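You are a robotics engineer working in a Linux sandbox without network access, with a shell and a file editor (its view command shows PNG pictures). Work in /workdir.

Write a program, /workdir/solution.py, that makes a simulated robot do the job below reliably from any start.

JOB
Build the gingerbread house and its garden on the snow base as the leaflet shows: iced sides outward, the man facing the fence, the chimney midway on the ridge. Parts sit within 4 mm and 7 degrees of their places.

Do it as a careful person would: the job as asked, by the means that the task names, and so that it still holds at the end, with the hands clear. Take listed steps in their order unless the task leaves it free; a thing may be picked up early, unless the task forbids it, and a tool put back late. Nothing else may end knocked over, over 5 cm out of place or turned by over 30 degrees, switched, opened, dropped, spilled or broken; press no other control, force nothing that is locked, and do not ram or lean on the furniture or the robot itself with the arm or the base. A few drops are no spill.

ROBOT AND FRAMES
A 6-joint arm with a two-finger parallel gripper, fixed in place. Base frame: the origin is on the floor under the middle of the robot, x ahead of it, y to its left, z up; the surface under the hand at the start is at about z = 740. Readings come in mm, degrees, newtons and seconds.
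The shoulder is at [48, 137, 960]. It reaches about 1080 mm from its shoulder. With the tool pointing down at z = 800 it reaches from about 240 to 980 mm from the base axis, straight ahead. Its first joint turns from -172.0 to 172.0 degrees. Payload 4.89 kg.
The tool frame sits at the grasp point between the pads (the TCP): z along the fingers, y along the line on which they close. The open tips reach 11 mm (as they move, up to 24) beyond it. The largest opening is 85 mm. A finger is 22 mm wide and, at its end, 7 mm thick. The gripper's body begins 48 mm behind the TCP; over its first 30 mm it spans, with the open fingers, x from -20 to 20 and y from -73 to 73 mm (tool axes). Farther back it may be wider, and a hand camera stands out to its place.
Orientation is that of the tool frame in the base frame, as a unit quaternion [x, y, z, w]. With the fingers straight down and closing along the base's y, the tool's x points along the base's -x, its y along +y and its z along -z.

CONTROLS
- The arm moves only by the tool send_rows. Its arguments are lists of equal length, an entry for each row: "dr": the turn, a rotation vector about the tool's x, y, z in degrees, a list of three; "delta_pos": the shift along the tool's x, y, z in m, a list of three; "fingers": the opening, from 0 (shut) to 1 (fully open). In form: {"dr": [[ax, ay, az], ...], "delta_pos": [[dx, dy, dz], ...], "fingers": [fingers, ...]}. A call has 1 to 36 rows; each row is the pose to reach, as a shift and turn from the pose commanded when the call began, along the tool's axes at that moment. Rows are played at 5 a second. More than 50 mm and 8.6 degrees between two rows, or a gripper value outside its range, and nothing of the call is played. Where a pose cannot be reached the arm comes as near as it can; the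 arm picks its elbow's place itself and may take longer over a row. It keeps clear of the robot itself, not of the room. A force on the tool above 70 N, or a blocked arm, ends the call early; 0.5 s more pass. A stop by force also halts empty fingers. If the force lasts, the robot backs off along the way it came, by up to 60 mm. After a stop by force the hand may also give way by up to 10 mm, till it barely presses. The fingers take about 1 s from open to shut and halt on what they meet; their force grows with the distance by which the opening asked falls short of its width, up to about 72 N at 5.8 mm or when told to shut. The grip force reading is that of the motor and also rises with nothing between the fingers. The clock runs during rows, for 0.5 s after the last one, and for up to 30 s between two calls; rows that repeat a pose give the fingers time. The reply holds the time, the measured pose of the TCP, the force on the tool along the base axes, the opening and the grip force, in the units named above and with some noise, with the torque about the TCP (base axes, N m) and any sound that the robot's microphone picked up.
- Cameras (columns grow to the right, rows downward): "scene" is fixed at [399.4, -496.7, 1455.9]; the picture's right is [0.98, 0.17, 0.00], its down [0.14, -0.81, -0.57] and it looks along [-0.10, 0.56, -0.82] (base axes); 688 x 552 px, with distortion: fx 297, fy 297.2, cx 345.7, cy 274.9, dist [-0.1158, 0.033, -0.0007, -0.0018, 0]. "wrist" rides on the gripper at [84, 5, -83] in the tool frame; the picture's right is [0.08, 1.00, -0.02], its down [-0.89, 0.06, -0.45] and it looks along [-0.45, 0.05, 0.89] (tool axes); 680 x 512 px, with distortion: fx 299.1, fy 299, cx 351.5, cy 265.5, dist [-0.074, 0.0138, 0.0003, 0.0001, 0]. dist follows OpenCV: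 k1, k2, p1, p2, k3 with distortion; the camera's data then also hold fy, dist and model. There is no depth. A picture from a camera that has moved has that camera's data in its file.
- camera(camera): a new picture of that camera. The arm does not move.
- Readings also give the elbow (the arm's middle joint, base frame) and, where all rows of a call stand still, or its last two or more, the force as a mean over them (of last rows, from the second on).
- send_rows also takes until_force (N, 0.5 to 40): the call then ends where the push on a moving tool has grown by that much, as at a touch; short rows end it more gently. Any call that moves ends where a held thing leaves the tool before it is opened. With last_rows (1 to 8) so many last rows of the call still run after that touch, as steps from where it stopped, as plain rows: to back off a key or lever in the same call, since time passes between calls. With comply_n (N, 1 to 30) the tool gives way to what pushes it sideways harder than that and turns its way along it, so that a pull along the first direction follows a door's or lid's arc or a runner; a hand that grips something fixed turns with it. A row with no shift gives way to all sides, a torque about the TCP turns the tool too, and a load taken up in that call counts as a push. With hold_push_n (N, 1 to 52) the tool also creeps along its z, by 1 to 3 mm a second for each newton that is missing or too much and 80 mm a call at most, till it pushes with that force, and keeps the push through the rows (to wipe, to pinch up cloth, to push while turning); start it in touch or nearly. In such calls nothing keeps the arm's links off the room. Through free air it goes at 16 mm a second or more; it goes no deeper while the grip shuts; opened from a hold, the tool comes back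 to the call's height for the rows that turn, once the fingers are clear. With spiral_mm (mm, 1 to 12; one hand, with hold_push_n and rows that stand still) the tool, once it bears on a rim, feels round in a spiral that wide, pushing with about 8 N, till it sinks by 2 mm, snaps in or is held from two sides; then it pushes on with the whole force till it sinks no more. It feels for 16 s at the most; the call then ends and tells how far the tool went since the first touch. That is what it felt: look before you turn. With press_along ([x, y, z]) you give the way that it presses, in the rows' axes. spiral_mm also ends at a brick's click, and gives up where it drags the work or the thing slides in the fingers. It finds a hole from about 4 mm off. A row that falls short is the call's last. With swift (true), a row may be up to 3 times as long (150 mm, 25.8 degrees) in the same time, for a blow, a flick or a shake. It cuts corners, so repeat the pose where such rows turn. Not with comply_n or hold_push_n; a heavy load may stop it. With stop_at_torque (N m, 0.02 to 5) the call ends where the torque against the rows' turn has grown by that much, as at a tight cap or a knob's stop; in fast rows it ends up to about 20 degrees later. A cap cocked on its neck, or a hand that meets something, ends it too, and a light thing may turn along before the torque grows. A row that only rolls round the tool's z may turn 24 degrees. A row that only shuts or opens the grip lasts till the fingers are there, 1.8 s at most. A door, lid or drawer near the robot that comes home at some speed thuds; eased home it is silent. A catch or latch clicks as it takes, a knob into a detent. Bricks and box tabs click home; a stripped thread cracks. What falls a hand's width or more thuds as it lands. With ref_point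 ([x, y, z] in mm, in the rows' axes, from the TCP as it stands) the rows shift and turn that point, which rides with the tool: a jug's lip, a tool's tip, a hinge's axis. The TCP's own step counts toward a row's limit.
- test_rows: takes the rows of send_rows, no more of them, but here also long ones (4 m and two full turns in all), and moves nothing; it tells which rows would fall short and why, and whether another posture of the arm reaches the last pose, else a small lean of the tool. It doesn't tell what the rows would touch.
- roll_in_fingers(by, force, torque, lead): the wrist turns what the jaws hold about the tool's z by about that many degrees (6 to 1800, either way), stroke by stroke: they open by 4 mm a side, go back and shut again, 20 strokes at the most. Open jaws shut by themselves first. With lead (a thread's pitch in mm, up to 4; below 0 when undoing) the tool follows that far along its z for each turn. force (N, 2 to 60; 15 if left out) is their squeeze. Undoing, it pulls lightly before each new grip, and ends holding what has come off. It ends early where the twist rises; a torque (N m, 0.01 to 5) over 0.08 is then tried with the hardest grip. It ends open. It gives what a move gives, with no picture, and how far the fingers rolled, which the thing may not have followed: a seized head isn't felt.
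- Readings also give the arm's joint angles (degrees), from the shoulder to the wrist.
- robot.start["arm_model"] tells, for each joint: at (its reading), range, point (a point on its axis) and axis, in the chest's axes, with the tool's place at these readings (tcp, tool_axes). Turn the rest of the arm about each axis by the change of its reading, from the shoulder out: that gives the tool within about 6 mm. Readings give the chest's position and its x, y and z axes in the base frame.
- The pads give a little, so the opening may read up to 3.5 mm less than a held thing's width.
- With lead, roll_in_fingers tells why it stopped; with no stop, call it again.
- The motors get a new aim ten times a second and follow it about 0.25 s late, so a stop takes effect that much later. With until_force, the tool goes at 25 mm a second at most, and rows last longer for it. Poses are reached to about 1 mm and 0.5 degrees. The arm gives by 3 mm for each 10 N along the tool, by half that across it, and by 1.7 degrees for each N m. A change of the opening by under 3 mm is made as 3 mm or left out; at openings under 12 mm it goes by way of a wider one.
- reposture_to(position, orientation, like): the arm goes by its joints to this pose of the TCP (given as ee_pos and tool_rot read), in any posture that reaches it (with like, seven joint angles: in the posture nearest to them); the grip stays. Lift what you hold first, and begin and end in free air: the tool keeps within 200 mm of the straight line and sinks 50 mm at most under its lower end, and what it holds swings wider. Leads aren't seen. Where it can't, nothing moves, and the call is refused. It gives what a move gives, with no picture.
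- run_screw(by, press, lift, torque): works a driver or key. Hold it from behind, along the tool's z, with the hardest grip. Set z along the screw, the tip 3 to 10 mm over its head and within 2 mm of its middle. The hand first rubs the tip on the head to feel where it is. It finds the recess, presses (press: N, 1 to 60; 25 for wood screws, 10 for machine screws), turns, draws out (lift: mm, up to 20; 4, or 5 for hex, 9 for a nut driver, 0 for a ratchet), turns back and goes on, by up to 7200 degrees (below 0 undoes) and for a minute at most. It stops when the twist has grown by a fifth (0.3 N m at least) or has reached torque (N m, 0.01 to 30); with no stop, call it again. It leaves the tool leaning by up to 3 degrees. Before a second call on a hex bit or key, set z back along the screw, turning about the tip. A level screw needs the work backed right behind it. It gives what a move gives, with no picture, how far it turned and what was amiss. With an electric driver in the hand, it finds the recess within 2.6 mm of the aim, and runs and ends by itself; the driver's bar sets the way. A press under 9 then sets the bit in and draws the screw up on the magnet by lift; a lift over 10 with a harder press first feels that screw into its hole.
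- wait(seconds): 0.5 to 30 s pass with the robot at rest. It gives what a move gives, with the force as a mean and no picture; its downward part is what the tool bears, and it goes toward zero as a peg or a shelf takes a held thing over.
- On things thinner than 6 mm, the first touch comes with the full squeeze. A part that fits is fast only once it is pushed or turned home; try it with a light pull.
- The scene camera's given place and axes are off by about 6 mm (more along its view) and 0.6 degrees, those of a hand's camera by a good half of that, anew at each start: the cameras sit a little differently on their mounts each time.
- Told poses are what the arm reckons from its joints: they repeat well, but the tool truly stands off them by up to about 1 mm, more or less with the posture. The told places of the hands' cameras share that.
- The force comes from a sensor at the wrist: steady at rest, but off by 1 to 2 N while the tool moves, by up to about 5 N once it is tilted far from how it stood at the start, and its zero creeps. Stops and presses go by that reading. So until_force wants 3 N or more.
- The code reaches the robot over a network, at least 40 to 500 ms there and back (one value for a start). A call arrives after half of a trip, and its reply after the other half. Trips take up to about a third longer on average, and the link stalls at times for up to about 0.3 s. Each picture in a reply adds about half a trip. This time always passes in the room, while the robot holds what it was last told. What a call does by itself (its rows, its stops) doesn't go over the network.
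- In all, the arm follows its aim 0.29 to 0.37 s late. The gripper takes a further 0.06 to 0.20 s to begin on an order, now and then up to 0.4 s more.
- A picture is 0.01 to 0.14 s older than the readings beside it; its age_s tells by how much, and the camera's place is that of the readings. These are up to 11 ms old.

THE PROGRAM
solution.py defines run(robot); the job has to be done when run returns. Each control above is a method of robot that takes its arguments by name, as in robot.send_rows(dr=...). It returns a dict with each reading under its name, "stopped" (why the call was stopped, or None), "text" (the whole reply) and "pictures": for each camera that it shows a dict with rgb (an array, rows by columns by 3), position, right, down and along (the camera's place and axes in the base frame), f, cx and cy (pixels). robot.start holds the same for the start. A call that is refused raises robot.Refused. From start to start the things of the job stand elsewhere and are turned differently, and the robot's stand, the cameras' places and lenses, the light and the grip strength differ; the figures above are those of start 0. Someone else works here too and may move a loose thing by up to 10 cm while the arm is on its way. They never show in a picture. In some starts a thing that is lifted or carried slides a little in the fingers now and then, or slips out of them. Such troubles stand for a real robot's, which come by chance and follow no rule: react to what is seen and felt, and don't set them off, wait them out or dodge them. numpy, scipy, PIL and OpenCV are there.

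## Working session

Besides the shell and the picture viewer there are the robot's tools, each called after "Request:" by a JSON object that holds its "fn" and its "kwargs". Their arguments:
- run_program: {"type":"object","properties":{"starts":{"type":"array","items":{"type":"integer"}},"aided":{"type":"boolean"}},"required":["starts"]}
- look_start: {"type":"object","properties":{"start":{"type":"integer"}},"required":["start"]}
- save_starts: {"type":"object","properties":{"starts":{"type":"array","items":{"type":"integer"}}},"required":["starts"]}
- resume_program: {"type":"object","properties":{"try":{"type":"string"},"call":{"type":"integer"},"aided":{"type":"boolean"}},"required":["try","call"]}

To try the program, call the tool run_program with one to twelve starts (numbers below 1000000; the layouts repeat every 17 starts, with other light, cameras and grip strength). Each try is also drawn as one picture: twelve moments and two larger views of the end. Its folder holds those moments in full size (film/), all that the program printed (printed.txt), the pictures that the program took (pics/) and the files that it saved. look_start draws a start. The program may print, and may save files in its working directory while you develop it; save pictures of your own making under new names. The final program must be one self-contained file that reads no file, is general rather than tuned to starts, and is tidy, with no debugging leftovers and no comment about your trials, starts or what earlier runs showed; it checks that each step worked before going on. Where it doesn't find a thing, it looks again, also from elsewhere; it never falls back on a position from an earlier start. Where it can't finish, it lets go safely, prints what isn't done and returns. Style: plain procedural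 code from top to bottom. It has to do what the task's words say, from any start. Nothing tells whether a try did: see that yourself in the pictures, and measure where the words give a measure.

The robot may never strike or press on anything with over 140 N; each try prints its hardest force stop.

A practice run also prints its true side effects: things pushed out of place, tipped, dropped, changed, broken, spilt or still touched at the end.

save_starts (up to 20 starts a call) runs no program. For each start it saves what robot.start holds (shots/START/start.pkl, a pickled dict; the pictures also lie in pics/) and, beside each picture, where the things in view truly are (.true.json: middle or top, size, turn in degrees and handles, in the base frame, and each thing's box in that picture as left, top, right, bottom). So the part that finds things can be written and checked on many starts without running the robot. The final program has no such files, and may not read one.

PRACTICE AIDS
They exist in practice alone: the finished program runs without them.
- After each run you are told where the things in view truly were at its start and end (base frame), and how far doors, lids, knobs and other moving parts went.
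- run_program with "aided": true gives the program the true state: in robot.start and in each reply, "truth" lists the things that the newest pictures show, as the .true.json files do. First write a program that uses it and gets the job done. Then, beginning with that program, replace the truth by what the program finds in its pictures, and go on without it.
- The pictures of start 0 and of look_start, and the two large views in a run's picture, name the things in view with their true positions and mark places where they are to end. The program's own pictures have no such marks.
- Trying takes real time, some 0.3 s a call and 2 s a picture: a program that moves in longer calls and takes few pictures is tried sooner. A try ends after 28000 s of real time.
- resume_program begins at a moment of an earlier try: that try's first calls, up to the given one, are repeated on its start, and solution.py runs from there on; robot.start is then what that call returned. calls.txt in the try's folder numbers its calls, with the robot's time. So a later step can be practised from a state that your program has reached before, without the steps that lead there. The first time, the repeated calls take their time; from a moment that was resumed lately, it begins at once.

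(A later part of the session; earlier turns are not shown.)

```bash
cd /workdir && wc -l dev/p*.py dev/hooks.py
```

```text
   175 dev/p1_motion.py
   237 dev/p2_shapes.py
   220 dev/p3_vision.py
    80 dev/p4_finding.py
   267 dev/p5_things.py
   233 dev/p6_travel.py
    92 dev/p7_icing.py
   168 dev/p8_plan.py
   287 dev/p9_job.py
  1807 dev/prog.py
    48 dev/hooks.py
  3614 total
```

```bash
cd /workdir && cat dev/p1_motion.py dev/p2_shapes.py
```

```text
"""Build the gingerbread house and its garden on the snow base.

All things are known by their shapes, up to one common scale. They are found by
fitting the edges of these shapes to pictures of the hand's camera. Each part is
looked at, gripped, looked at in the hand, set in by touch and checked in its place.

Lengths are in mm and angles in degrees; poses are 4x4 matrices in the base frame.
"""
from functools import lru_cache
from itertools import product
from types import SimpleNamespace

import cv2
import numpy as np
from scipy import ndimage
from scipy.spatial.transform import Rotation

# What is known about the robot and the room; run() fills it.
W = SimpleNamespace()


# ---------------------------------------------------------------- poses

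def shift(x=0.0, y=0.0, z=0.0):
    pose = np.eye(4)
    pose[:3, 3] = x, y, z
    return pose


def turn(x=0.0, y=0.0, z=0.0):
    """The turn about the rotation vector (x, y, z)."""
    pose = np.eye(4)
    pose[:3, :3] = cv2.Rodrigues(np.radians([x, y, z]))[0]
    return pose


def inv(pose):
    return np.linalg.inv(pose)


def apply(pose, points):
    return np.asarray(points, float) @ pose[:3, :3].T + pose[:3, 3]


def norm(vectors):
    return np.sqrt(np.einsum("...i,...i", vectors, vectors))


def unit(vectors):
    return vectors / (norm(vectors)[..., None] + 1e-12)


def rotvec(pose):
    return Rotation.from_matrix(pose[:3, :3]).as_rotvec(degrees=True)


def gap(a, b):
    """The distance and the angle between two poses."""
    return norm(a[:3, 3] - b[:3, 3]), norm(rotvec(inv(a) @ b))


def sind(angle):
    return np.sin(np.radians(angle))


def cosd(angle):
    return np.cos(np.radians(angle))


def atand(y, x):
    return np.degrees(np.arctan2(y, x))


# ---------------------------------------------------------------- the arm

SHOULDER = np.array([60.0, 0.0, 960.0])
UPPER_ARM, FOREARM, WRIST_SIDE, WRIST_LINK, HAND_LENGTH = 425.0, 392.0, 134.0, 100.0, 242.0
STRETCH, FOLD, SPIN_RANGE = 813.0, 190.0, 167.0
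OPEN = 85.0
DOWN = np.diag([-1.0, 1.0, -1.0, 1.0])


def arm_coords(pose):
    """A tool pose as (swing, radius, height, pitch, roll, spin), which follow the joints."""
    wrist = pose[:3, 3] - HAND_LENGTH * pose[:3, 2] - SHOULDER
    side = min(1.0, WRIST_SIDE / norm(wrist[:2]))
    swing = atand(wrist[1], wrist[0]) - np.degrees(np.arcsin(side))
    local = turn(z=-swing) @ shift(-SHOULDER[0]) @ pose
    pitch = atand(local[0, 2], -local[2, 2])
    roll = np.degrees(np.arcsin(np.clip(local[1, 2], -1, 1)))
    spin = atand(local[1, 0], local[1, 1])
    return np.array([swing, local[0, 3], local[2, 3], pitch, roll, spin])


def arm_pose(coords):
    swing, radius, height, pitch, roll, spin = coords
    place = shift(radius, WRIST_SIDE + HAND_LENGTH * sind(roll), height)
    return (shift(SHOULDER[0]) @ turn(z=swing) @ place
            @ turn(y=-pitch) @ turn(x=roll) @ turn(z=-spin) @ DOWN)


def forearm_end(coords):
    """Where the forearm ends, outward and upward from the shoulder."""
    _, radius, height, pitch, roll, _ = coords
    length = HAND_LENGTH * cosd(roll)
    return np.array([radius - length * sind(pitch) - WRIST_LINK * cosd(pitch),
                     height - SHOULDER[2] + length * cosd(pitch) - WRIST_LINK * sind(pitch)])


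def reachable(pose):
    coords = arm_coords(pose)
    return (FOLD < norm(forearm_end(coords)) <= STRETCH
            and abs(coords[4]) < 72 and abs(coords[5]) < SPIN_RANGE)


def within_reach(coords):
    """The same arm coordinates, drawn in or pushed out as far as the arm's length needs."""
    out, up = forearm_end(coords)
    least, most = (np.sqrt(max(span ** 2 - up ** 2, 0.0)) for span in (FOLD + 1, STRETCH - 0.1))
    return np.add(coords, [0, np.clip(out, max(least, 100), most) - out, 0, 0, 0, 0])


def bearing(point):
    return atand(point[1] - SHOULDER[1], point[0] - SHOULDER[0])


# ---------------------------------------------------------------- moving

def take_reading(reply):
    W.tool = shift(*reply["ee_pos"])
    W.tool[:3, :3] = Rotation.from_quat(reply["tool_rot"]).as_matrix()
    W.width = reply["grip_width"]
    W.force = np.array(reply.get("mean force", reply["wrist_force"]))


def line(start, end, step=40.0, angle_step=7.0):
    """Poses along the straight way between two poses, without the first."""
    distance, angle = gap(start, end)
    count = max(1, int(np.ceil(max(distance / step, angle / angle_step))))
    move, spin = end[:3, 3] - start[:3, 3], rotvec(inv(start) @ end)
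    return [shift(*move * part) @ start @ turn(*spin * part)
            for part in np.arange(1, count + 1) / count]


def track_aim(aim):
    """Keep W.aim, the pose that the robot was last told, in line with the readings since its last stop.

    A single reading stands up to a millimetre off that pose; many of them tell it better.
    """
    if not W.track or gap(aim, W.track[-1][0])[0] > 3:
        W.track = W.track[-11:] + [(aim, W.tool)]
    star = 110 * np.r_[np.eye(3), -np.eye(3)]
    aimed, read = (np.concatenate([apply(pose, star) for pose in poses]) for poses in zip(*W.track))
    fix = shift(*read.mean(axis=0))
    fix[:3, :3] = Rotation.align_vectors(read - read.mean(axis=0), aimed - aimed.mean(axis=0))[0].as_matrix()
    fix = fix @ shift(*-aimed.mean(axis=0))
    W.aim, W.track = fix @ aim, [(fix @ pose, reading) for pose, reading in W.track]


def follow(poses, **options):
    """Play poses as rows. False if a force or the arm's limits ended the move early."""
    for first in range(0, len(poses), 36):
        some = poses[first:first + 36]
        rows = [inv(W.aim) @ pose for pose in some]
        reply = W.robot.send_rows(dr=[rotvec(row).tolist() for row in rows],
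                                  delta_pos=[(row[:3, 3] / 1000).tolist() for row in rows],
                                  fingers=[W.opening / OPEN] * len(rows), **options)
        take_reading(reply)
        distance, angle = gap(W.tool, some[-1])
        if reply["stopped"] or "hold_push_n" in options or distance > 2 or angle > 0.8:
            W.track = []
        track_aim(some[-1])
        if reply["stopped"] or distance > 8 or angle > 1.5:
            return False
    return True


# ---------------------------------------------------------------- solids

UPRIGHT = turn(x=90)
SIDEWAYS = turn(z=90) @ turn(x=90)


def box(width, depth, x=0.0, y=0.0):
    return np.array([(-1, -1), (1, -1), (1, 1), (-1, 1)]) * (width / 2, depth / 2) + (x, y)


def arc(radius, x=0.0, y=0.0, start=0.0, end=342.0, count=20):
    angles = np.linspace(start, end, count)
    return np.c_[x + radius * cosd(angles), y + radius * sind(angles)]


def mirrored(*half):
    """A whole outline from its right half, given from bottom to top."""
    return np.array([*half, *[(-x, y) for x, y in half[::-1] if x > 1e-6]], float)


def solid(outline, holes, colour, frame):
    """What prisms and turned solids share: a map of the distance from their outline."""
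    step = max(0.4, np.ptp(outline, axis=0).max() / 350)
    corner = outline.min(0) - 3
    inside = np.zeros(((np.ptp(outline, axis=0) + 6) / step).astype(int)[::-1] + 1, np.uint8)
    for ring, value in [(outline, 1), *[(hole, 0) for hole in holes]]:
        cv2.fillPoly(inside, [np.round((ring - corner) / step).astype(np.int32)], value)
    depth = np.maximum(ndimage.distance_transform_edt(inside) - 1, 0)
    field = (ndimage.distance_transform_edt(1 - inside) - depth) * step
    return SimpleNamespace(field=field, corner=corner, step=step, colour=colour,
                           frame=frame, unframe=inv(frame))


def prism(outline, low, high, colour=None, holes=(), frame=np.eye(4), scale=1.0):
    """An anticlockwise outline drawn out along z.

    Each sample of its edges holds a point, a direction and the normals of the two faces.
    """
    outline, low, high = np.array(outline) * scale, low * scale, high * scale
    holes = [np.array(hole)[::-1] * scale for hole in holes]
    piece = solid(outline, holes, colour, frame)
    spacing = max(1.5, np.ptp(outline, axis=0).max() / 80)
    up, edges = np.array([0.0, 0.0, 1.0]), []

    def add_edge(start, end, face, other_face):
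        count = max(1, round(norm(end - start) / spacing))
        for part in (np.arange(count) + 0.5) / count:
            edges.append([start + (end - start) * part, unit(end - start), face, other_face])

    for ring in [outline, *holes]:
        ring = np.c_[ring, np.zeros(len(ring))]
        outward = unit(np.cross(np.roll(ring, -1, axis=0) - ring, up))
        for k, point in enumerate(ring):
            add_edge(ring[k - 1] + high * up, point + high * up, outward[k - 1], up)
            add_edge(ring[k - 1] + low * up, point + low * up, outward[k - 1], -up)
            if np.cross(outward[k - 1], outward[k]) @ up > 0:
                add_edge(point + low * up, point + high * up, outward[k - 1], outward[k])
    piece.edges = np.array(edges) @ frame[:3, :3].T
    piece.edges[:, 0] += frame[:3, 3]
    cells = np.argwhere(piece.field < max(-2.5, 0.6 * piece.field.min()))
    cells = cells[np.random.default_rng(0).choice(len(cells), 40)]
    spots = cells[:, ::-1] * piece.step + piece.corner
    piece.skin = apply(frame, np.c_[spots, np.tile([low, high], 20)])
    piece.bounds = np.array([[*outline.min(0), low], [*outline.max(0), high]])
    piece.turned = False
    return piece


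def lathe(profile, colour=None, scale=1.0):
    """A profile of (radius, z), from bottom to top, turned about z."""
    profile = np.array(profile) * scale
    piece = solid(mirrored(*profile), [], colour, np.eye(4))
    meridian = []
    for start, end in zip(profile, profile[1:]):
        count = max(1, round(norm(end - start) / 1.5))
        across, up = unit(end - start)
        for part in (np.arange(count) + 0.5) / count:
            radius, z = start + (end - start) * part
            meridian.append([(radius, 0, z), (0, 1, 0), (up, 0, -across), (up, 0, -across)])
    piece.edges = np.concatenate([np.array(meridian) @ turn(z=angle)[:3, :3].T
                                  for angle in range(0, 360, 8)])
    radius, low, high = profile[:, 0].max(), profile[0, 1], profile[-1, 1]
    heights = np.linspace(min((low + high) / 2, high - 1.4 * radius), high - 0.5 * radius, 20)
    piece.skin = np.c_[arc(0.4 * radius, end=2600), heights]
    piece.bounds = np.array([[-radius, -radius, low], [radius, radius, high]])
    piece.turned = True
    return piece


def piece_distance(piece, points):
    """The signed distance of points, given in the piece's own frame, from its surface."""
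    flat = points[..., :2]
    if piece.turned:
        flat = np.stack([norm(flat), points[..., 2]], axis=-1)
    cells = (flat - piece.corner) / piece.step
    kept = np.clip(cells, 0, np.array(piece.field.shape[::-1]) - 1)
    index = np.round(kept).astype(int)
    distance = piece.field[index[..., 1], index[..., 0]] + norm(cells - kept) * piece.step
    if piece.turned:
        return distance
    beyond = np.maximum(piece.bounds[0, 2] - points[..., 2], points[..., 2] - piece.bounds[1, 2])
    return np.where((distance > 0) & (beyond > 0),
                    np.hypot(distance, beyond), np.maximum(distance, beyond))


def distance_to(thing, points):
    local = apply(inv(thing.pose), points)
    return np.min([piece_distance(piece, apply(piece.unframe, local))
                   for piece in thing.shape], axis=0)


def hidden_by(thing, points, eye, margin):
    """Which points the thing, grown by margin, hides from the eye."""
    hidden = np.zeros(len(points), bool)
    for piece in thing.shape:
        unplace = piece.unframe @ inv(thing.pose)
        start = apply(unplace, points)
        way = apply(unplace, eye) - start + 1e-9
        crossings = (piece.bounds[:, None] + [[[-margin]], [[margin]]] - start) / way
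        enter = np.maximum(crossings.min(0).max(1), 0)
        leave = np.minimum(crossings.max(0).min(1), 1)
        near = np.flatnonzero((enter < leave) & ~hidden)
        if len(near):
            parts = np.linspace(enter[near], leave[near], 14)[..., None]
            hidden[near] = piece_distance(piece, start[near] + parts * way[near]).min(0) < margin
    return hidden


# ---------------------------------------------------------------- the hand's shape

def tip_reach(width):
    """How far the fingertips stand beyond the tool's point at this opening."""
    return float(np.interp(width, [10, 20, 40, 60, 85], [24.7, 24.5, 22.9, 19.4, 11.3]))


@lru_cache(maxsize=None)
def hand_shape(width):
    y, z = width / 2, tip_reach(width)
    knuckle = np.array([min(63 + width / 7, 71), -65 - width * 0.29])
    pad = [(y, z), (y, z - 38), (y + 13.5, z - 42), (y + 13.5, z - 8), (y + 7, z - 7), (y + 7, z)]
    joint = [(y + 2, z - 38), (y + 2, z - 58), (y + 31, z - 58), (y + 29, z - 46), (y + 13, z - 40)]
    links = [(y + 2, z - 48), (6, -55), (20, -100), (42, -100), knuckle - (3, 12),
             knuckle + (1, 2), (y + 31, z - 52)]
    camera = [(37, -118), (37, -127), (73, -121), (101, -109), (91, -86), (63, -97)]
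    pieces = [prism(outline, -half, half, frame=turn(z=side) @ SIDEWAYS)
              for side in (0, 180) for outline, half in ((pad, 11), (joint, 14), (links, 19.5))]
    return pieces + [
        prism(mirrored((43, -110), (43, -85), (18, -49)), -20, 20, frame=SIDEWAYS),
        prism(arc(39, end=330, count=12), -200, -103),
        prism(box(22, 38, -46), -125, -86),
        prism(camera, -20, 20, frame=UPRIGHT)]


@lru_cache(maxsize=None)
def hand_points(width):
    """Points on the hand's surface, and the room that each needs; least at the fingertips."""
    hand = SimpleNamespace(pose=np.eye(4), shape=hand_shape(width))
    lattice = np.mgrid[-60:101:10, -70:71:10, -200:-30:10].reshape(3, -1).T
    faces = lattice[abs(distance_to(hand, lattice) + 4) < 5]
    points = np.concatenate([*[piece.edges[:, 0] for piece in hand.shape], faces])
    spacing = np.select([points[:, 2:] > tip_reach(width) - 9, points[:, 2:] > -36], [2.5, 5.0], 10.0)
    points = points[np.unique(np.c_[np.round(points / spacing), spacing], axis=0, return_index=True)[1]]
    return points, np.interp(tip_reach(width) - points[:, 2], [10, 60, 110], [0, 1.5, 6])


def edge_points(shape):
    points = np.concatenate([piece.edges[:, 0] for piece in shape])
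    return points[::len(points) // 300 + 1]


# ---------------------------------------------------------------- the kit

SLOPE = 40.0
APEX = 72 + 55 * sind(SLOPE) / cosd(SLOPE)
BASE_TOP, BASE_FLOOR, RACK_TOP, RACK_FLOOR = 17.0, 6.0, 14.0, 4.0
HOUSE_Y = 48.0
RACK_ROWS = (-57.0, -19.0, 19.0, 57.0)
GUMDROP_HOLES = {"purple": (0, -98), "yellow": (0, -68), "red": (0, -38)}
POP_HOLES = ((-46, -48), (-100, -52))
POP_STICK = 55.0
FLAT = ("window gable", "door gable", "side wall", "lower tree", "upper tree", "man", "fence")


def on_slope(down, out):
    """A gable's point, so far down from the apex and so far out from the slope."""
    return down * cosd(SLOPE) + out * sind(SLOPE), APEX - down * sind(SLOPE) + out * cosd(SLOPE)


def kit_shapes(scale):
    """The shapes of all things. Flat parts stand in their xz plane, with the icing toward -y."""
    def slab(outline, low, high, colour, holes=()):
        return prism(outline, low, high, colour, holes, scale=scale)

    def flat(outline, thickness, colour, holes=()):
        return [prism(outline, -thickness / 2, thickness / 2, colour, holes, UPRIGHT, scale)]

    slots = [box(111, 8, 0, HOUSE_Y + 55), box(111, 8, 0, HOUSE_Y - 55), box(33, 8, 88, -52)]
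    for side in (-1, 1):
        slots += [box(8, 95, 51.5 * side, HOUSE_Y), box(21, 7, 108 * side, HOUSE_Y),
                  box(65, 8, 58 * side, -102)]
    slots += [arc(8.8, *hole) for hole in GUMDROP_HOLES.values()]
    slots += [arc(3.5, *hole, end=324, count=10) for hole in POP_HOLES]
    peg = [on_slope(*p) for p in ((59.2, 0), (59.2, 10), (57, 13.4), (48, 13.4), (45.8, 10), (45.8, 0))]
    gable = mirrored((55, 0), (55, 72), *peg, (0, APEX))
    door = mirrored((12.5, 13), *arc(12.5, 0, 40, 0, 90, 5))
    fence = mirrored((32, 0), (32, 35), (24, 44), (16, 35), (8, 44), (0, 35))
    lower_tree = mirrored((10, 0), (10, 20), (28.5, 20), (15, 40), (22.5, 40), (12.4, 57.5),
                          (16.3, 57.5), (6.5, 72), (5.5, 72), (3.5, 68), (3.5, 47.5))
    upper_tree = mirrored((3.5, 30), (3.5, 0), (28.5, 0), (17, 22.3), (22.5, 22.3),
                          (12.8, 40), (16, 40), (0, 70))
    man = mirrored((16, 0), (15, 12), (10.5, 26), (9.7, 40.3),
                   *arc(5.2, 19, 45.5, -90, 90, 5), (7, 51), *arc(10, 0, 64, -60, 90, 8))
    return {
        "base": [slab(box(277, 237), 6, BASE_TOP, "white", slots),
                 slab(box(288, 248), 0, 6, None)],
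        "wall rack": [slab(box(127, 144), 0, RACK_TOP, None)],
        "figure rack": [slab(box(171, 144), 0, RACK_TOP, None)],
        "gable": flat(gable, 7, "brown"),
        "window gable": flat(gable, 7, "brown", [box(22, 24, 0, 55)]),
        "door gable": flat(gable, 7, "brown", [door]),
        "side wall": flat(box(94, 70, 0, 35), 7, "brown"),
        "fence": flat(fence, 7, "brown"),
        "man": flat(man, 7, "brown"),
        "lower tree": flat(lower_tree, 6, "green"),
        "upper tree": flat(upper_tree, 6, "green"),
        "roof": [slab(box(143.5, 82.4), 0, 7, "brown", [box(10, 15, x, -10) for x in (-55, 55)]),
                 slab(box(22, 22, 0, -4.7), 7, 21.4, "pink"),
                 slab(box(138, 3, 0, -37), 7, 8.5, "white")],
        "chimney": [*flat(mirrored((0, 11.4), (13.6, 0), (15.7, 0), (15.7, 38)), 24, "brown"),
                    slab(box(33.2, 25.8), 38, 41.2, "white")],
        "pop": [lathe(arc(11, 0, POP_STICK, -90, 90, 23), "pink", scale),
                lathe([(0, 0), *arc(1, 2, 1, -90, 0, 4), (3, POP_STICK - 11)], "white", scale)],
        **{colour + " gumdrop": [lathe([(0, 0), *arc(1, 7, 1, -90, 0, 10), *arc(8, 0, 16, 0, 90, 12)],
                                       colour, scale)] for colour in GUMDROP_HOLES},
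    }
```

```bash
cd /workdir && cat dev/p8_plan.py dev/p9_job.py
```

```text
# ---------------------------------------------------------------- grips

# Where a flat part can be pinched by its edges: x, z, the slant of the closing line, and the width.
PEG_X, PEG_Z = on_slope(52.5, 8)
PEGS = [(PEG_X * side, PEG_Z, SLOPE * side, 13.4) for side in (-1, 1)]
PINCHES = {"window gable": PEGS, "door gable": PEGS,
           "side wall": [(x, 35, 90, 70) for x in (-30, 0, 30)],
           "fence": [(0, 29, 0, 64)],
           "man": [(0, 45.5, 0, 48.4), (0, 64, 0, 20)],
           "lower tree": [(0, 57.5, 0, 32.6), (0, 40, 0, 45)],
           "upper tree": [(0, 40, 0, 32), (0, 22.3, 0, 45)]}


def edge_grips(kind):
    """Grips for a flat part that lies on a face: the fingertips stop short of that face."""
    for (x, z, slant, width), face, lean in product(PINCHES.get(kind, []), (90, 270), (45, 60, 90, 120, 135)):
        frame = shift(x * W.scale, 0, z * W.scale) @ turn(y=slant) @ turn(z=face)
        corner = shift(W.shapes[kind][0].bounds[0, 2] + 1.5) @ turn(y=lean)
        yield 6.0, frame @ corner @ shift(11 * np.sign(90 - lean)) @ DOWN, width


def face_grips(kind, spin):
    """Grips on the two faces of a part or of its knob, cap or ball; a wide, centred hold costs least."""
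    handle = new_thing(kind, np.eye(4), [W.shapes[kind][kind in ("roof", "chimney")]])
    frame = shift(*handle.middle) @ turn(z=spin)
    half = abs(apply(inv(frame), edge_points(handle.shape))).max(axis=0)
    face = disc_of_shifts(norm(half), max(1.0, half.max() / 20), np.eye(3)[::2])
    face = face[distance_to(handle, apply(frame, face + (0, half[1] - 0.5, 0))) < 0.1]
    tips = disc_of_shifts(norm(half) + 8, 2.5 + half.max() / 14, np.eye(3)[::2])
    if is_round(kind):
        face = face[abs(face[:, 0]) < 0.1][3:-3]
    body = apply(inv(frame), edge_points(W.shapes[kind]))
    body = body[abs(body[:, 1]) > half[1] + 1.5]
    for lean, tip in product(range(-75, 76, 15), tips):
        fingers = shift(*tip) @ turn(y=lean) @ DOWN
        across, _, along = ((face - tip) @ fingers[:3, :3]).T
        touched = (abs(across) < 9.5) & (along < -1) & (along > -37)
        if touched.sum() < min(3, len(face)) or along[abs(across) < 20].min() < -45:
            continue
        beside = (body - tip) @ fingers[:3, :3]
        if ((abs(beside[:, 0]) < 13 + 9 * (beside[:, 2] < -36)) & (beside[:, 2] < 2)).any():
            continue
        patch = np.c_[across, along][touched]
        spread = norm(patch - patch.mean(axis=0)).mean() + (3 if is_round(kind) else 0.5)
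        lever = half[0] + abs(face[touched, 0].mean())
        cost = 0.5 * lever / spread + (patch[:, 0].mean() / 6) ** 2 + 8 / (1 - patch[:, 1].mean())
        yield cost + abs(lean) / 40, frame @ fingers, 2 * half[1]


@lru_cache(maxsize=None)
def grips_for(kind, scale):
    """Ways to hold a part, the firmest first: a cost, the tool's pose on the part, and the width."""
    grips = list(edge_grips(kind))
    for rank, spin in enumerate({"roof": (90, 0), "chimney": (0, 90)}.get(kind, (0,))):
        grips += [(cost + rank, tips, width) for cost, tips, width in face_grips(kind, spin)]
    found = []
    for (cost, tips, width), side in product(grips, (0, 180)):
        tool = tips @ turn(z=side) @ shift(z=-tip_reach(width))
        foot_hidden = is_round(kind) and tool[2, 0] > 0.4
        found.append((cost + 3 * foot_hidden, tool, width))
    return sorted(found, key=lambda grip: grip[0])


# ---------------------------------------------------------------- planning a move

SLACK = 8.0
UP = np.array([0.0, 0.0, 1.0])


def twins(kind, pose):
    """The poses in which a part looks as in this one; a lying round part keeps its y axis level."""
    if is_round(kind) and abs(pose[2, 2]) > 0.9:
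        return [pose @ turn(z=angle) for angle in range(0, 360, 15)]
    if is_round(kind):
        pose = pose @ turn(z=atand(pose[2, 1], pose[2, 0]))
    one_sided = kind in ("window gable", "door gable", "side wall", "man", "roof")
    return [pose] if one_sided else [pose, pose @ turn(z=180)]


def stances(kind, poses):
    """Poses at which a part may be taken or left, with costs. Far off, it may rock in its slot."""
    found = [(0.0, twin) for pose in poses for twin in twins(kind, pose)]
    for _, pose in list(found):
        outward = pose[:2, 3] - SHOULDER[:2]
        if kind in FLAT and pose[2, 2] > 0.99 and norm(outward) > 870:
            found.append((2.0, pose @ turn(x=3 * np.sign(outward @ pose[:2, 1]))))
    return found


def pose_cost(tool, width, way_out, things, limit=np.inf):
    """How awkward it is to grip or let go at a pose and to move the part along way_out."""
    if tool[2, 2] > -0.3:
        return np.inf
    coords = arm_coords(tool)
    cost = (3 * (1 + tool[2, 2]) + max(0, abs(coords[5]) - 150) / 15
            + max(0, norm(forearm_end(coords)) - 780) / 15)
    room = ROOMY
    for pose in (tool, tool @ shift(z=-45), shift(*35 * way_out) @ tool,
                 tool @ shift(z=-20), shift(*15 * way_out) @ tool):
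        if cost + max(0, 7 / room - 0.7) >= limit or not reachable(pose):
            return np.inf
        room = min(room, clearance(pose, min(OPEN, width + SLACK), things))
        if room < 1:
            return np.inf
    return cost + max(0, 7 / room - 0.7)


def best_stance(choices, grip, width, things, limit=np.inf, straight_up=True):
    """The cheapest of some stances for a grip, and its cost, if that is under the limit."""
    best = None
    for extra, pose in choices:
        cost = extra + pose_cost(pose @ grip, width, UP if straight_up else pose[:3, 2], things, limit - extra)
        if cost < limit:
            best, limit = pose, cost
    return best, limit


def plan_move(parts, places):
    """The best choice of one of the parts, one of the places and a grip that suits both; or None."""
    kind, best, least = parts[0].kind, None, 30.0
    ends = stances(kind, places)
    for (firmness, grip, width), part in product(grips_for(kind, W.scale), parts):
        if best and firmness > (best.firmness + least) / 2:
            break
        things = without(W.things, [part])
        start, taking = best_stance(stances(kind, [part.pose]), grip, width, things, least - firmness)
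        if start is not None:
            end, putting = best_stance(ends, grip, width, things, least - firmness - taking, kind != "roof")
            if end is not None:
                least = firmness + taking + putting
                best = SimpleNamespace(part=part, grip=grip, width=width, start=start, end=end,
                                       cost=least, firmness=firmness)
    return best


def parking_places(part):
    """For each way in which a part rests, the handiest first, poses for it on a free spot of the table."""
    def merit(spot):
        ring = np.c_[np.r_[arc(30, *spot), arc(70, *spot)], np.full(40, W.table + 5)]
        room = min(distance_to(thing, [(*spot, W.table + 5)])[0] for thing in without(W.things, [part]))
        return min(room, 130) - 100 * W.clutter[cells_of(ring)].any() - abs(norm(spot - SHOULDER[:2]) - 570) / 8

    spot = max((a + (b - a) * part_way for a, b, part_way in product(W.spots, W.spots, (0.25, 0.5))), key=merit)
    frame = shift(*spot) @ turn(z=bearing(spot))
    for rest in resting_poses(part.kind):
        centred = shift(*-apply(rest, part.middle)[:2]) @ rest
        yield [frame @ turn(z=yaw) @ centred for yaw in (range(0, 360, 45) if rest[2, 2] > 0.9 else (-40, 40))]


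def leaflet_steps():
    """The parts in the leaflet's order, each with its place in the base's own frame."""
    def at(x, y, yaw=0, z=0.0):
        return shift(x * W.scale, y * W.scale, (BASE_FLOOR + z) * W.scale) @ turn(z=yaw)

    roof_x, roof_z = on_slope(42.5, 0)
    return [("window gable", at(0, HOUSE_Y + 55, 180)),
            *[("side wall", at(51.5 * side, HOUSE_Y, 90 * side)) for side in (-1, 1)],
            ("door gable", at(0, HOUSE_Y - 55)),
            *[("roof", at(roof_x * side, HOUSE_Y, 90 * side, roof_z) @ turn(x=SLOPE)) for side in (-1, 1)],
            ("chimney", at(0, HOUSE_Y, 0, APEX + 7 / cosd(SLOPE) - 11.4)),
            *[("lower tree", at(108 * side, HOUSE_Y)) for side in (-1, 1)],
            *[("upper tree", at(108 * side, HOUSE_Y, 90, 17.5)) for side in (-1, 1)],
            *[(colour + " gumdrop", at(*hole)) for colour, hole in GUMDROP_HOLES.items()],
            *[("pop", at(*hole)) for hole in POP_HOLES],
            ("man", at(88, -52)),
            *[("fence", at(58 * side, -102)) for side in (-1, 1)]]


# ---------------------------------------------------------------- finding things again

SEEN = 0.25


def carry(things, move):
    for thing in things:
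        thing.pose = move @ thing.pose


def check_place(group, pictures, radius, yaws=(0,), spread=ON_TABLE):
    """Fit things anew near where they are thought to be. True if they are seen there."""
    score, move = best_fit(group, pictures, radius, yaws, spread)
    note("check", group[0].kind, score, six(inv(group[0].pose) @ move @ group[0].pose))  # DEV
    if score > SEEN:
        carry(group, move)
    return score > SEEN


def relocate(group):
    """Find a rack or the base again, with what stands in it, after it has been moved."""
    if not check_place(group, look_at(middle_of(group[0]), 350, 3), 120, range(-40, 41, 4)):
        raise Trouble(f"the {group[0].kind} is gone")


def rack_group(part):
    """The rack that a part stands in, followed by all that stands in it; or nothing."""
    for rack in W.things:
        group = [thing for thing in W.things if rack.kind in RACKED and thing.kind in FLAT
                 and distance_to(rack, [thing.pose[:3, 3]])[0] < 0]
        if len(without(group, [part])) < len(group):
            return [rack, *group]
    return []


def seek(part):
    """Look for a part that is not where it was, first round there and then all over the table."""
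    W.things = without(W.things, [part])
    known = list(W.things)
    find_all([part.kind], look_at(np.r_[middle_of(part)[:2], W.table], 330, 4))
    for found in without(W.things, known):
        note("FOUND", found.kind, six(found.pose), truth_gap(found))  # DEV
        return found
    raise Trouble(f"the {part.kind} is lost")


# ---------------------------------------------------------------- taking a part

def backed_off(tool, part, opening):
    """The pose behind a grip at which the fingers are clear of the part."""
    for back in range(30, 111, 10):
        pose = tool @ shift(z=-back)
        if clearance(pose, opening, [part]) > 14:
            break
    return pose


def roomiest_opening(tool, width):
    """The opening that keeps the fingers farthest both from the part and from its neighbours."""
    openings = np.minimum(width + np.array([SLACK, 12, 18]), OPEN)
    return max(openings, key=lambda opening: clearance(tool, opening, W.things) + opening / 100)


def pick(plan):
    part = plan.part
    on_part = inv(part.pose) @ plan.start @ plan.grip
    opening = roomiest_opening(part.pose @ on_part, plan.width)
    ready = backed_off(part.pose @ on_part, part, opening)
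    pictures = pictures_from([arm_coords(ready @ shift(-10, 40, -25))], opening)
    set_fingers(opening)
    travel(ready)
    pictures.append(take_picture())
    group = rack_group(part)
    if group and not check_place(group, pictures, 12):
        relocate(group)
        raise Trouble(f"the {group[0].kind} has been moved")
    upright = part.pose[2, 2] > 0.999
    if not check_place([part], pictures, 4 if group else 12, spread=ON_TABLE if upright else ANYHOW):
        W.missed = part
        raise Trouble(f"the {part.kind} is not where it was")
    note("before", truth_gap(part))  # DEV
    grasp = part.pose @ on_part
    ready = backed_off(grasp, part, opening)
    if glide(ready @ shift(z=8)) and glide(grasp, until_force=6):
        set_fingers(plan.width - (2.5 if is_round(part.kind) else SQUEEZE))
        note("gripped", plan.width, W.width, W.force, six(inv(grasp) @ W.tool))  # DEV
        if W.opening + 0.5 < W.width < plan.width + 3:
            W.held, W.grip, W.held_width = part, plan.grip @ inv(grasp) @ W.tool, W.width
            if glide(shift(z=18) @ grasp, until_force=20) and glide(shift(z=32) @ grasp):
                W.first_look = take_picture()
                note("lifted", W.width, truth_gap(part))  # DEV
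                return
            raise Trouble(f"the {part.kind} did not come up")
    note("blocked", W.force, W.width, six(inv(grasp) @ W.tool))  # DEV
    set_fingers(opening)
    glide(ready)
    raise Trouble(f"the fingers did not get hold of the {part.kind}")


SQUEEZE = 4.0


def still_held():
    return W.width > (W.held_width + W.opening) / 2


def check_grip(picture):
    if not still_held():
        raise Trouble(f"the {W.held.kind} slipped out")
    move, share = refine([W.held], [picture], (3, 0.3, 3, 0.3, 3, 0.3), W.things, W.tool @ shift(z=10))
    note("in hand", share, six(shift(z=-10) @ inv(W.tool) @ move @ W.tool @ shift(z=10)), W.width, truth_gap(W.held))  # DEV


# ---------------------------------------------------------------- setting a part in

def engagement(kind):
    """How far a part goes from its first touch till it is home."""
    return {"roof": 14, "upper tree": 55}.get(kind, 12) * W.scale


def last_slide(kind):
    """How much of its way a part may slide by itself, where the fingertips can't follow."""
    return 4.0 if "gumdrop" in kind else 7.0 if kind == "upper tree" else 0.0


def let_go():
    """Open the fingers and draw them back from the held part."""
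    part, W.held = W.held, None
    part.pose = W.tool @ inv(W.grip)
    set_fingers(roomiest_opening(W.aim, W.held_width))
    glide(backed_off(W.aim, part, W.opening))


def push_home(place):
    """Lower the held part into its place by touch. True if it went all the way."""
    kind, home = W.held.kind, place @ W.grip
    way_out = place[:3, 2]

    def is_in():
        note("left", (W.tool - home)[:3, 3] @ way_out, W.force, six(inv(place) @ W.tool @ inv(W.grip)))  # DEV
        return (W.tool - home)[:3, 3] @ way_out < last_slide(kind) + 2.5

    glide(shift(*way_out * (engagement(kind) + 2)) @ home)
    glide(shift(*way_out * -6) @ home, 2.5, until_force=4 if kind == "chimney" else 9)
    if not is_in() and kind != "chimney" and still_held():
        follow([W.aim] * 5, hold_push_n=9, spiral_mm=4, press_along=(-way_out @ W.aim[:3, :3]).tolist())
        note("SPIRAL")  # DEV
    return is_in() and still_held()


def set_in(on_base):
    """Carry the held part to a place, given in the base's frame, and set it in."""
    for _ in range(2):
        hover = W.base.pose @ on_base @ shift(z=engagement(W.held.kind) + 12)
        travel(hover @ shift(z=12) @ W.grip)
        glide(hover @ W.grip)
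        picture = take_picture()
        check_grip(picture)
        if not check_place(W.built, [picture], 4, spread=(2, 2, 0.2, 0, 0, 0.5)):
            relocate(W.built)
        elif push_home(W.base.pose @ on_base):
            return
        else:
            glide(hover @ W.grip)
    raise Trouble(f"the {W.held.kind} did not go into its place")


def set_down(pose):
    """Stand or lay the held part on the table and let go of it."""
    travel(shift(z=20) @ pose @ W.grip)
    check_grip(take_picture())
    glide(shift(z=10) @ pose @ W.grip)
    glide(shift(z=-4) @ pose @ W.grip, 2.5, until_force=4)
    let_go()


def is_home(part, place):
    """Look at a part from two sides. True if it is seen in its place."""
    pictures = [take_picture(), *pictures_from([arm_coords(W.aim @ shift(-10, 50, -25))], W.opening)]
    part.pose = place
    seen = check_place([part], pictures, 2, spread=(2, 2, 1, 2, 2, 2))
    distance = norm(middle_of(part) - apply(place, part.middle))
    note("placed", part.kind, seen, distance, truth_gap(new_thing(part.kind, place)))  # DEV
    return seen and distance < 3.5 and gap(part.pose, place)[1] < 6


# ---------------------------------------------------------------- the job

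def park(part):
    """Move a part to a free spot where it can be gripped better. False if it can't be gripped."""
    for places in parking_places(part):
        plan = plan_move([part], places)
        if plan:
            note("== PARK", part.kind, plan.cost, arm_coords(plan.start @ plan.grip)[3:], arm_coords(plan.end @ plan.grip)[3:])  # DEV
            pick(plan)
            set_down(plan.end)
            return True
    return False


def clear_the_way(steps):
    """Move aside a loose part that the steps before its own would box in. True if there is none."""
    for index, (kind, _) in enumerate(steps):
        earlier = [new_thing(other, W.base.pose @ place) for other, place in steps[:index]]
        for part in W.things:
            if part.kind == kind and distance_to(W.base, [middle_of(part)])[0] < 90 and not rack_group(part):
                things, choices = without(W.things, [part]) + earlier, stances(kind, [part.pose])
                if all(best_stance(choices, grip, width, things, 10 - firmness)[0] is None
                       for firmness, grip, width in grips_for(kind, W.scale)) and park(part):
                    return False
    return True


def move_one(kind, on_base):
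    """Bring a part to its place, or to where it can be gripped better. True once it is in."""
    if W.missed:
        part, W.missed = W.missed, None
        seek(part)
    spares = [thing for thing in without(W.things, W.built) if thing.kind == kind]
    if not spares:
        find_all([kind], [])
        return False
    plan = plan_move(spares, [W.base.pose @ on_base @ shift(z=last_slide(kind))])
    if not plan:
        if not any(map(park, spares)):
            raise Trouble(f"there is no way to grip the {kind}")
        return False
    note("==", kind, plan.cost, apply(plan.grip, [0, 0, 24.5]) / W.scale, arm_coords(plan.start @ plan.grip)[3:], arm_coords(plan.end @ plan.grip)[3:])  # DEV
    on_base_as_held = inv(W.base.pose) @ plan.end @ shift(z=-last_slide(kind))
    pick(plan)
    set_in(on_base_as_held)
    let_go()
    if not is_home(plan.part, W.base.pose @ on_base):
        note("TROUBLE not seen home")  # DEV
    plan.part.pose = W.base.pose @ on_base
    W.built.append(plan.part)
    return True


def free_the_hand():
    """After a trouble, put down what is still held, or note that it has slipped out."""
    if W.held and still_held():
        for places in parking_places(W.held):
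            pose, _ = best_stance(stances(W.held.kind, places), W.grip, W.held_width, surroundings())
            if pose is not None:
                return set_down(pose)
    elif W.held:
        W.held.pose = W.tool @ inv(W.grip)
        W.missed, W.held = W.held, None


def persist(step, *details):
    """Work at a step till it is done, through troubles. False if it does not come off."""
    for _ in range(5):
        try:
            free_the_hand()
            if not W.held and step(*details):
                return True
        except Trouble as trouble:
            print(f"Trying again, as {trouble}.")
            note("TROUBLE", trouble)  # DEV
    return False


def run(robot):
    W.robot, W.opening, W.held, W.missed = robot, OPEN, None, None
    W.table, W.mount_error, W.white = 740.0, np.eye(4), np.array([215.0, 208.0, 195.0])
    W.things, W.built, W.clouds, W.track, W.clutter = [], [], [], [], np.zeros(GRID.shape[:2])
    take_reading(robot.start)
    track_aim(W.tool)
    W.mount = inv(W.tool) @ take_picture().told
    find_all(["wall rack", "figure rack", "roof", "roof", "chimney", "pop", "pop",
              "red gumdrop", "yellow gumdrop", "purple gumdrop"], find_base())
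    W.spots = [thing.pose[:2, 3] for thing in W.things if thing.kind != "leaflet"]
    note("found", W.scale, six(W.base.pose), six(W.mount_error), len(W.spots))  # DEV
    for rack in [thing for thing in W.things if thing.kind in RACKED]:
        study_rack(rack)
    persist(clear_the_way, leaflet_steps())
    for kind, on_base in leaflet_steps():
        if not persist(move_one, kind, on_base):
            note("FAILED", kind)  # DEV
            if W.held:
                return
    look_at(W.base.pose[:3, 3], 330, 4)
    note("end")  # DEV
```

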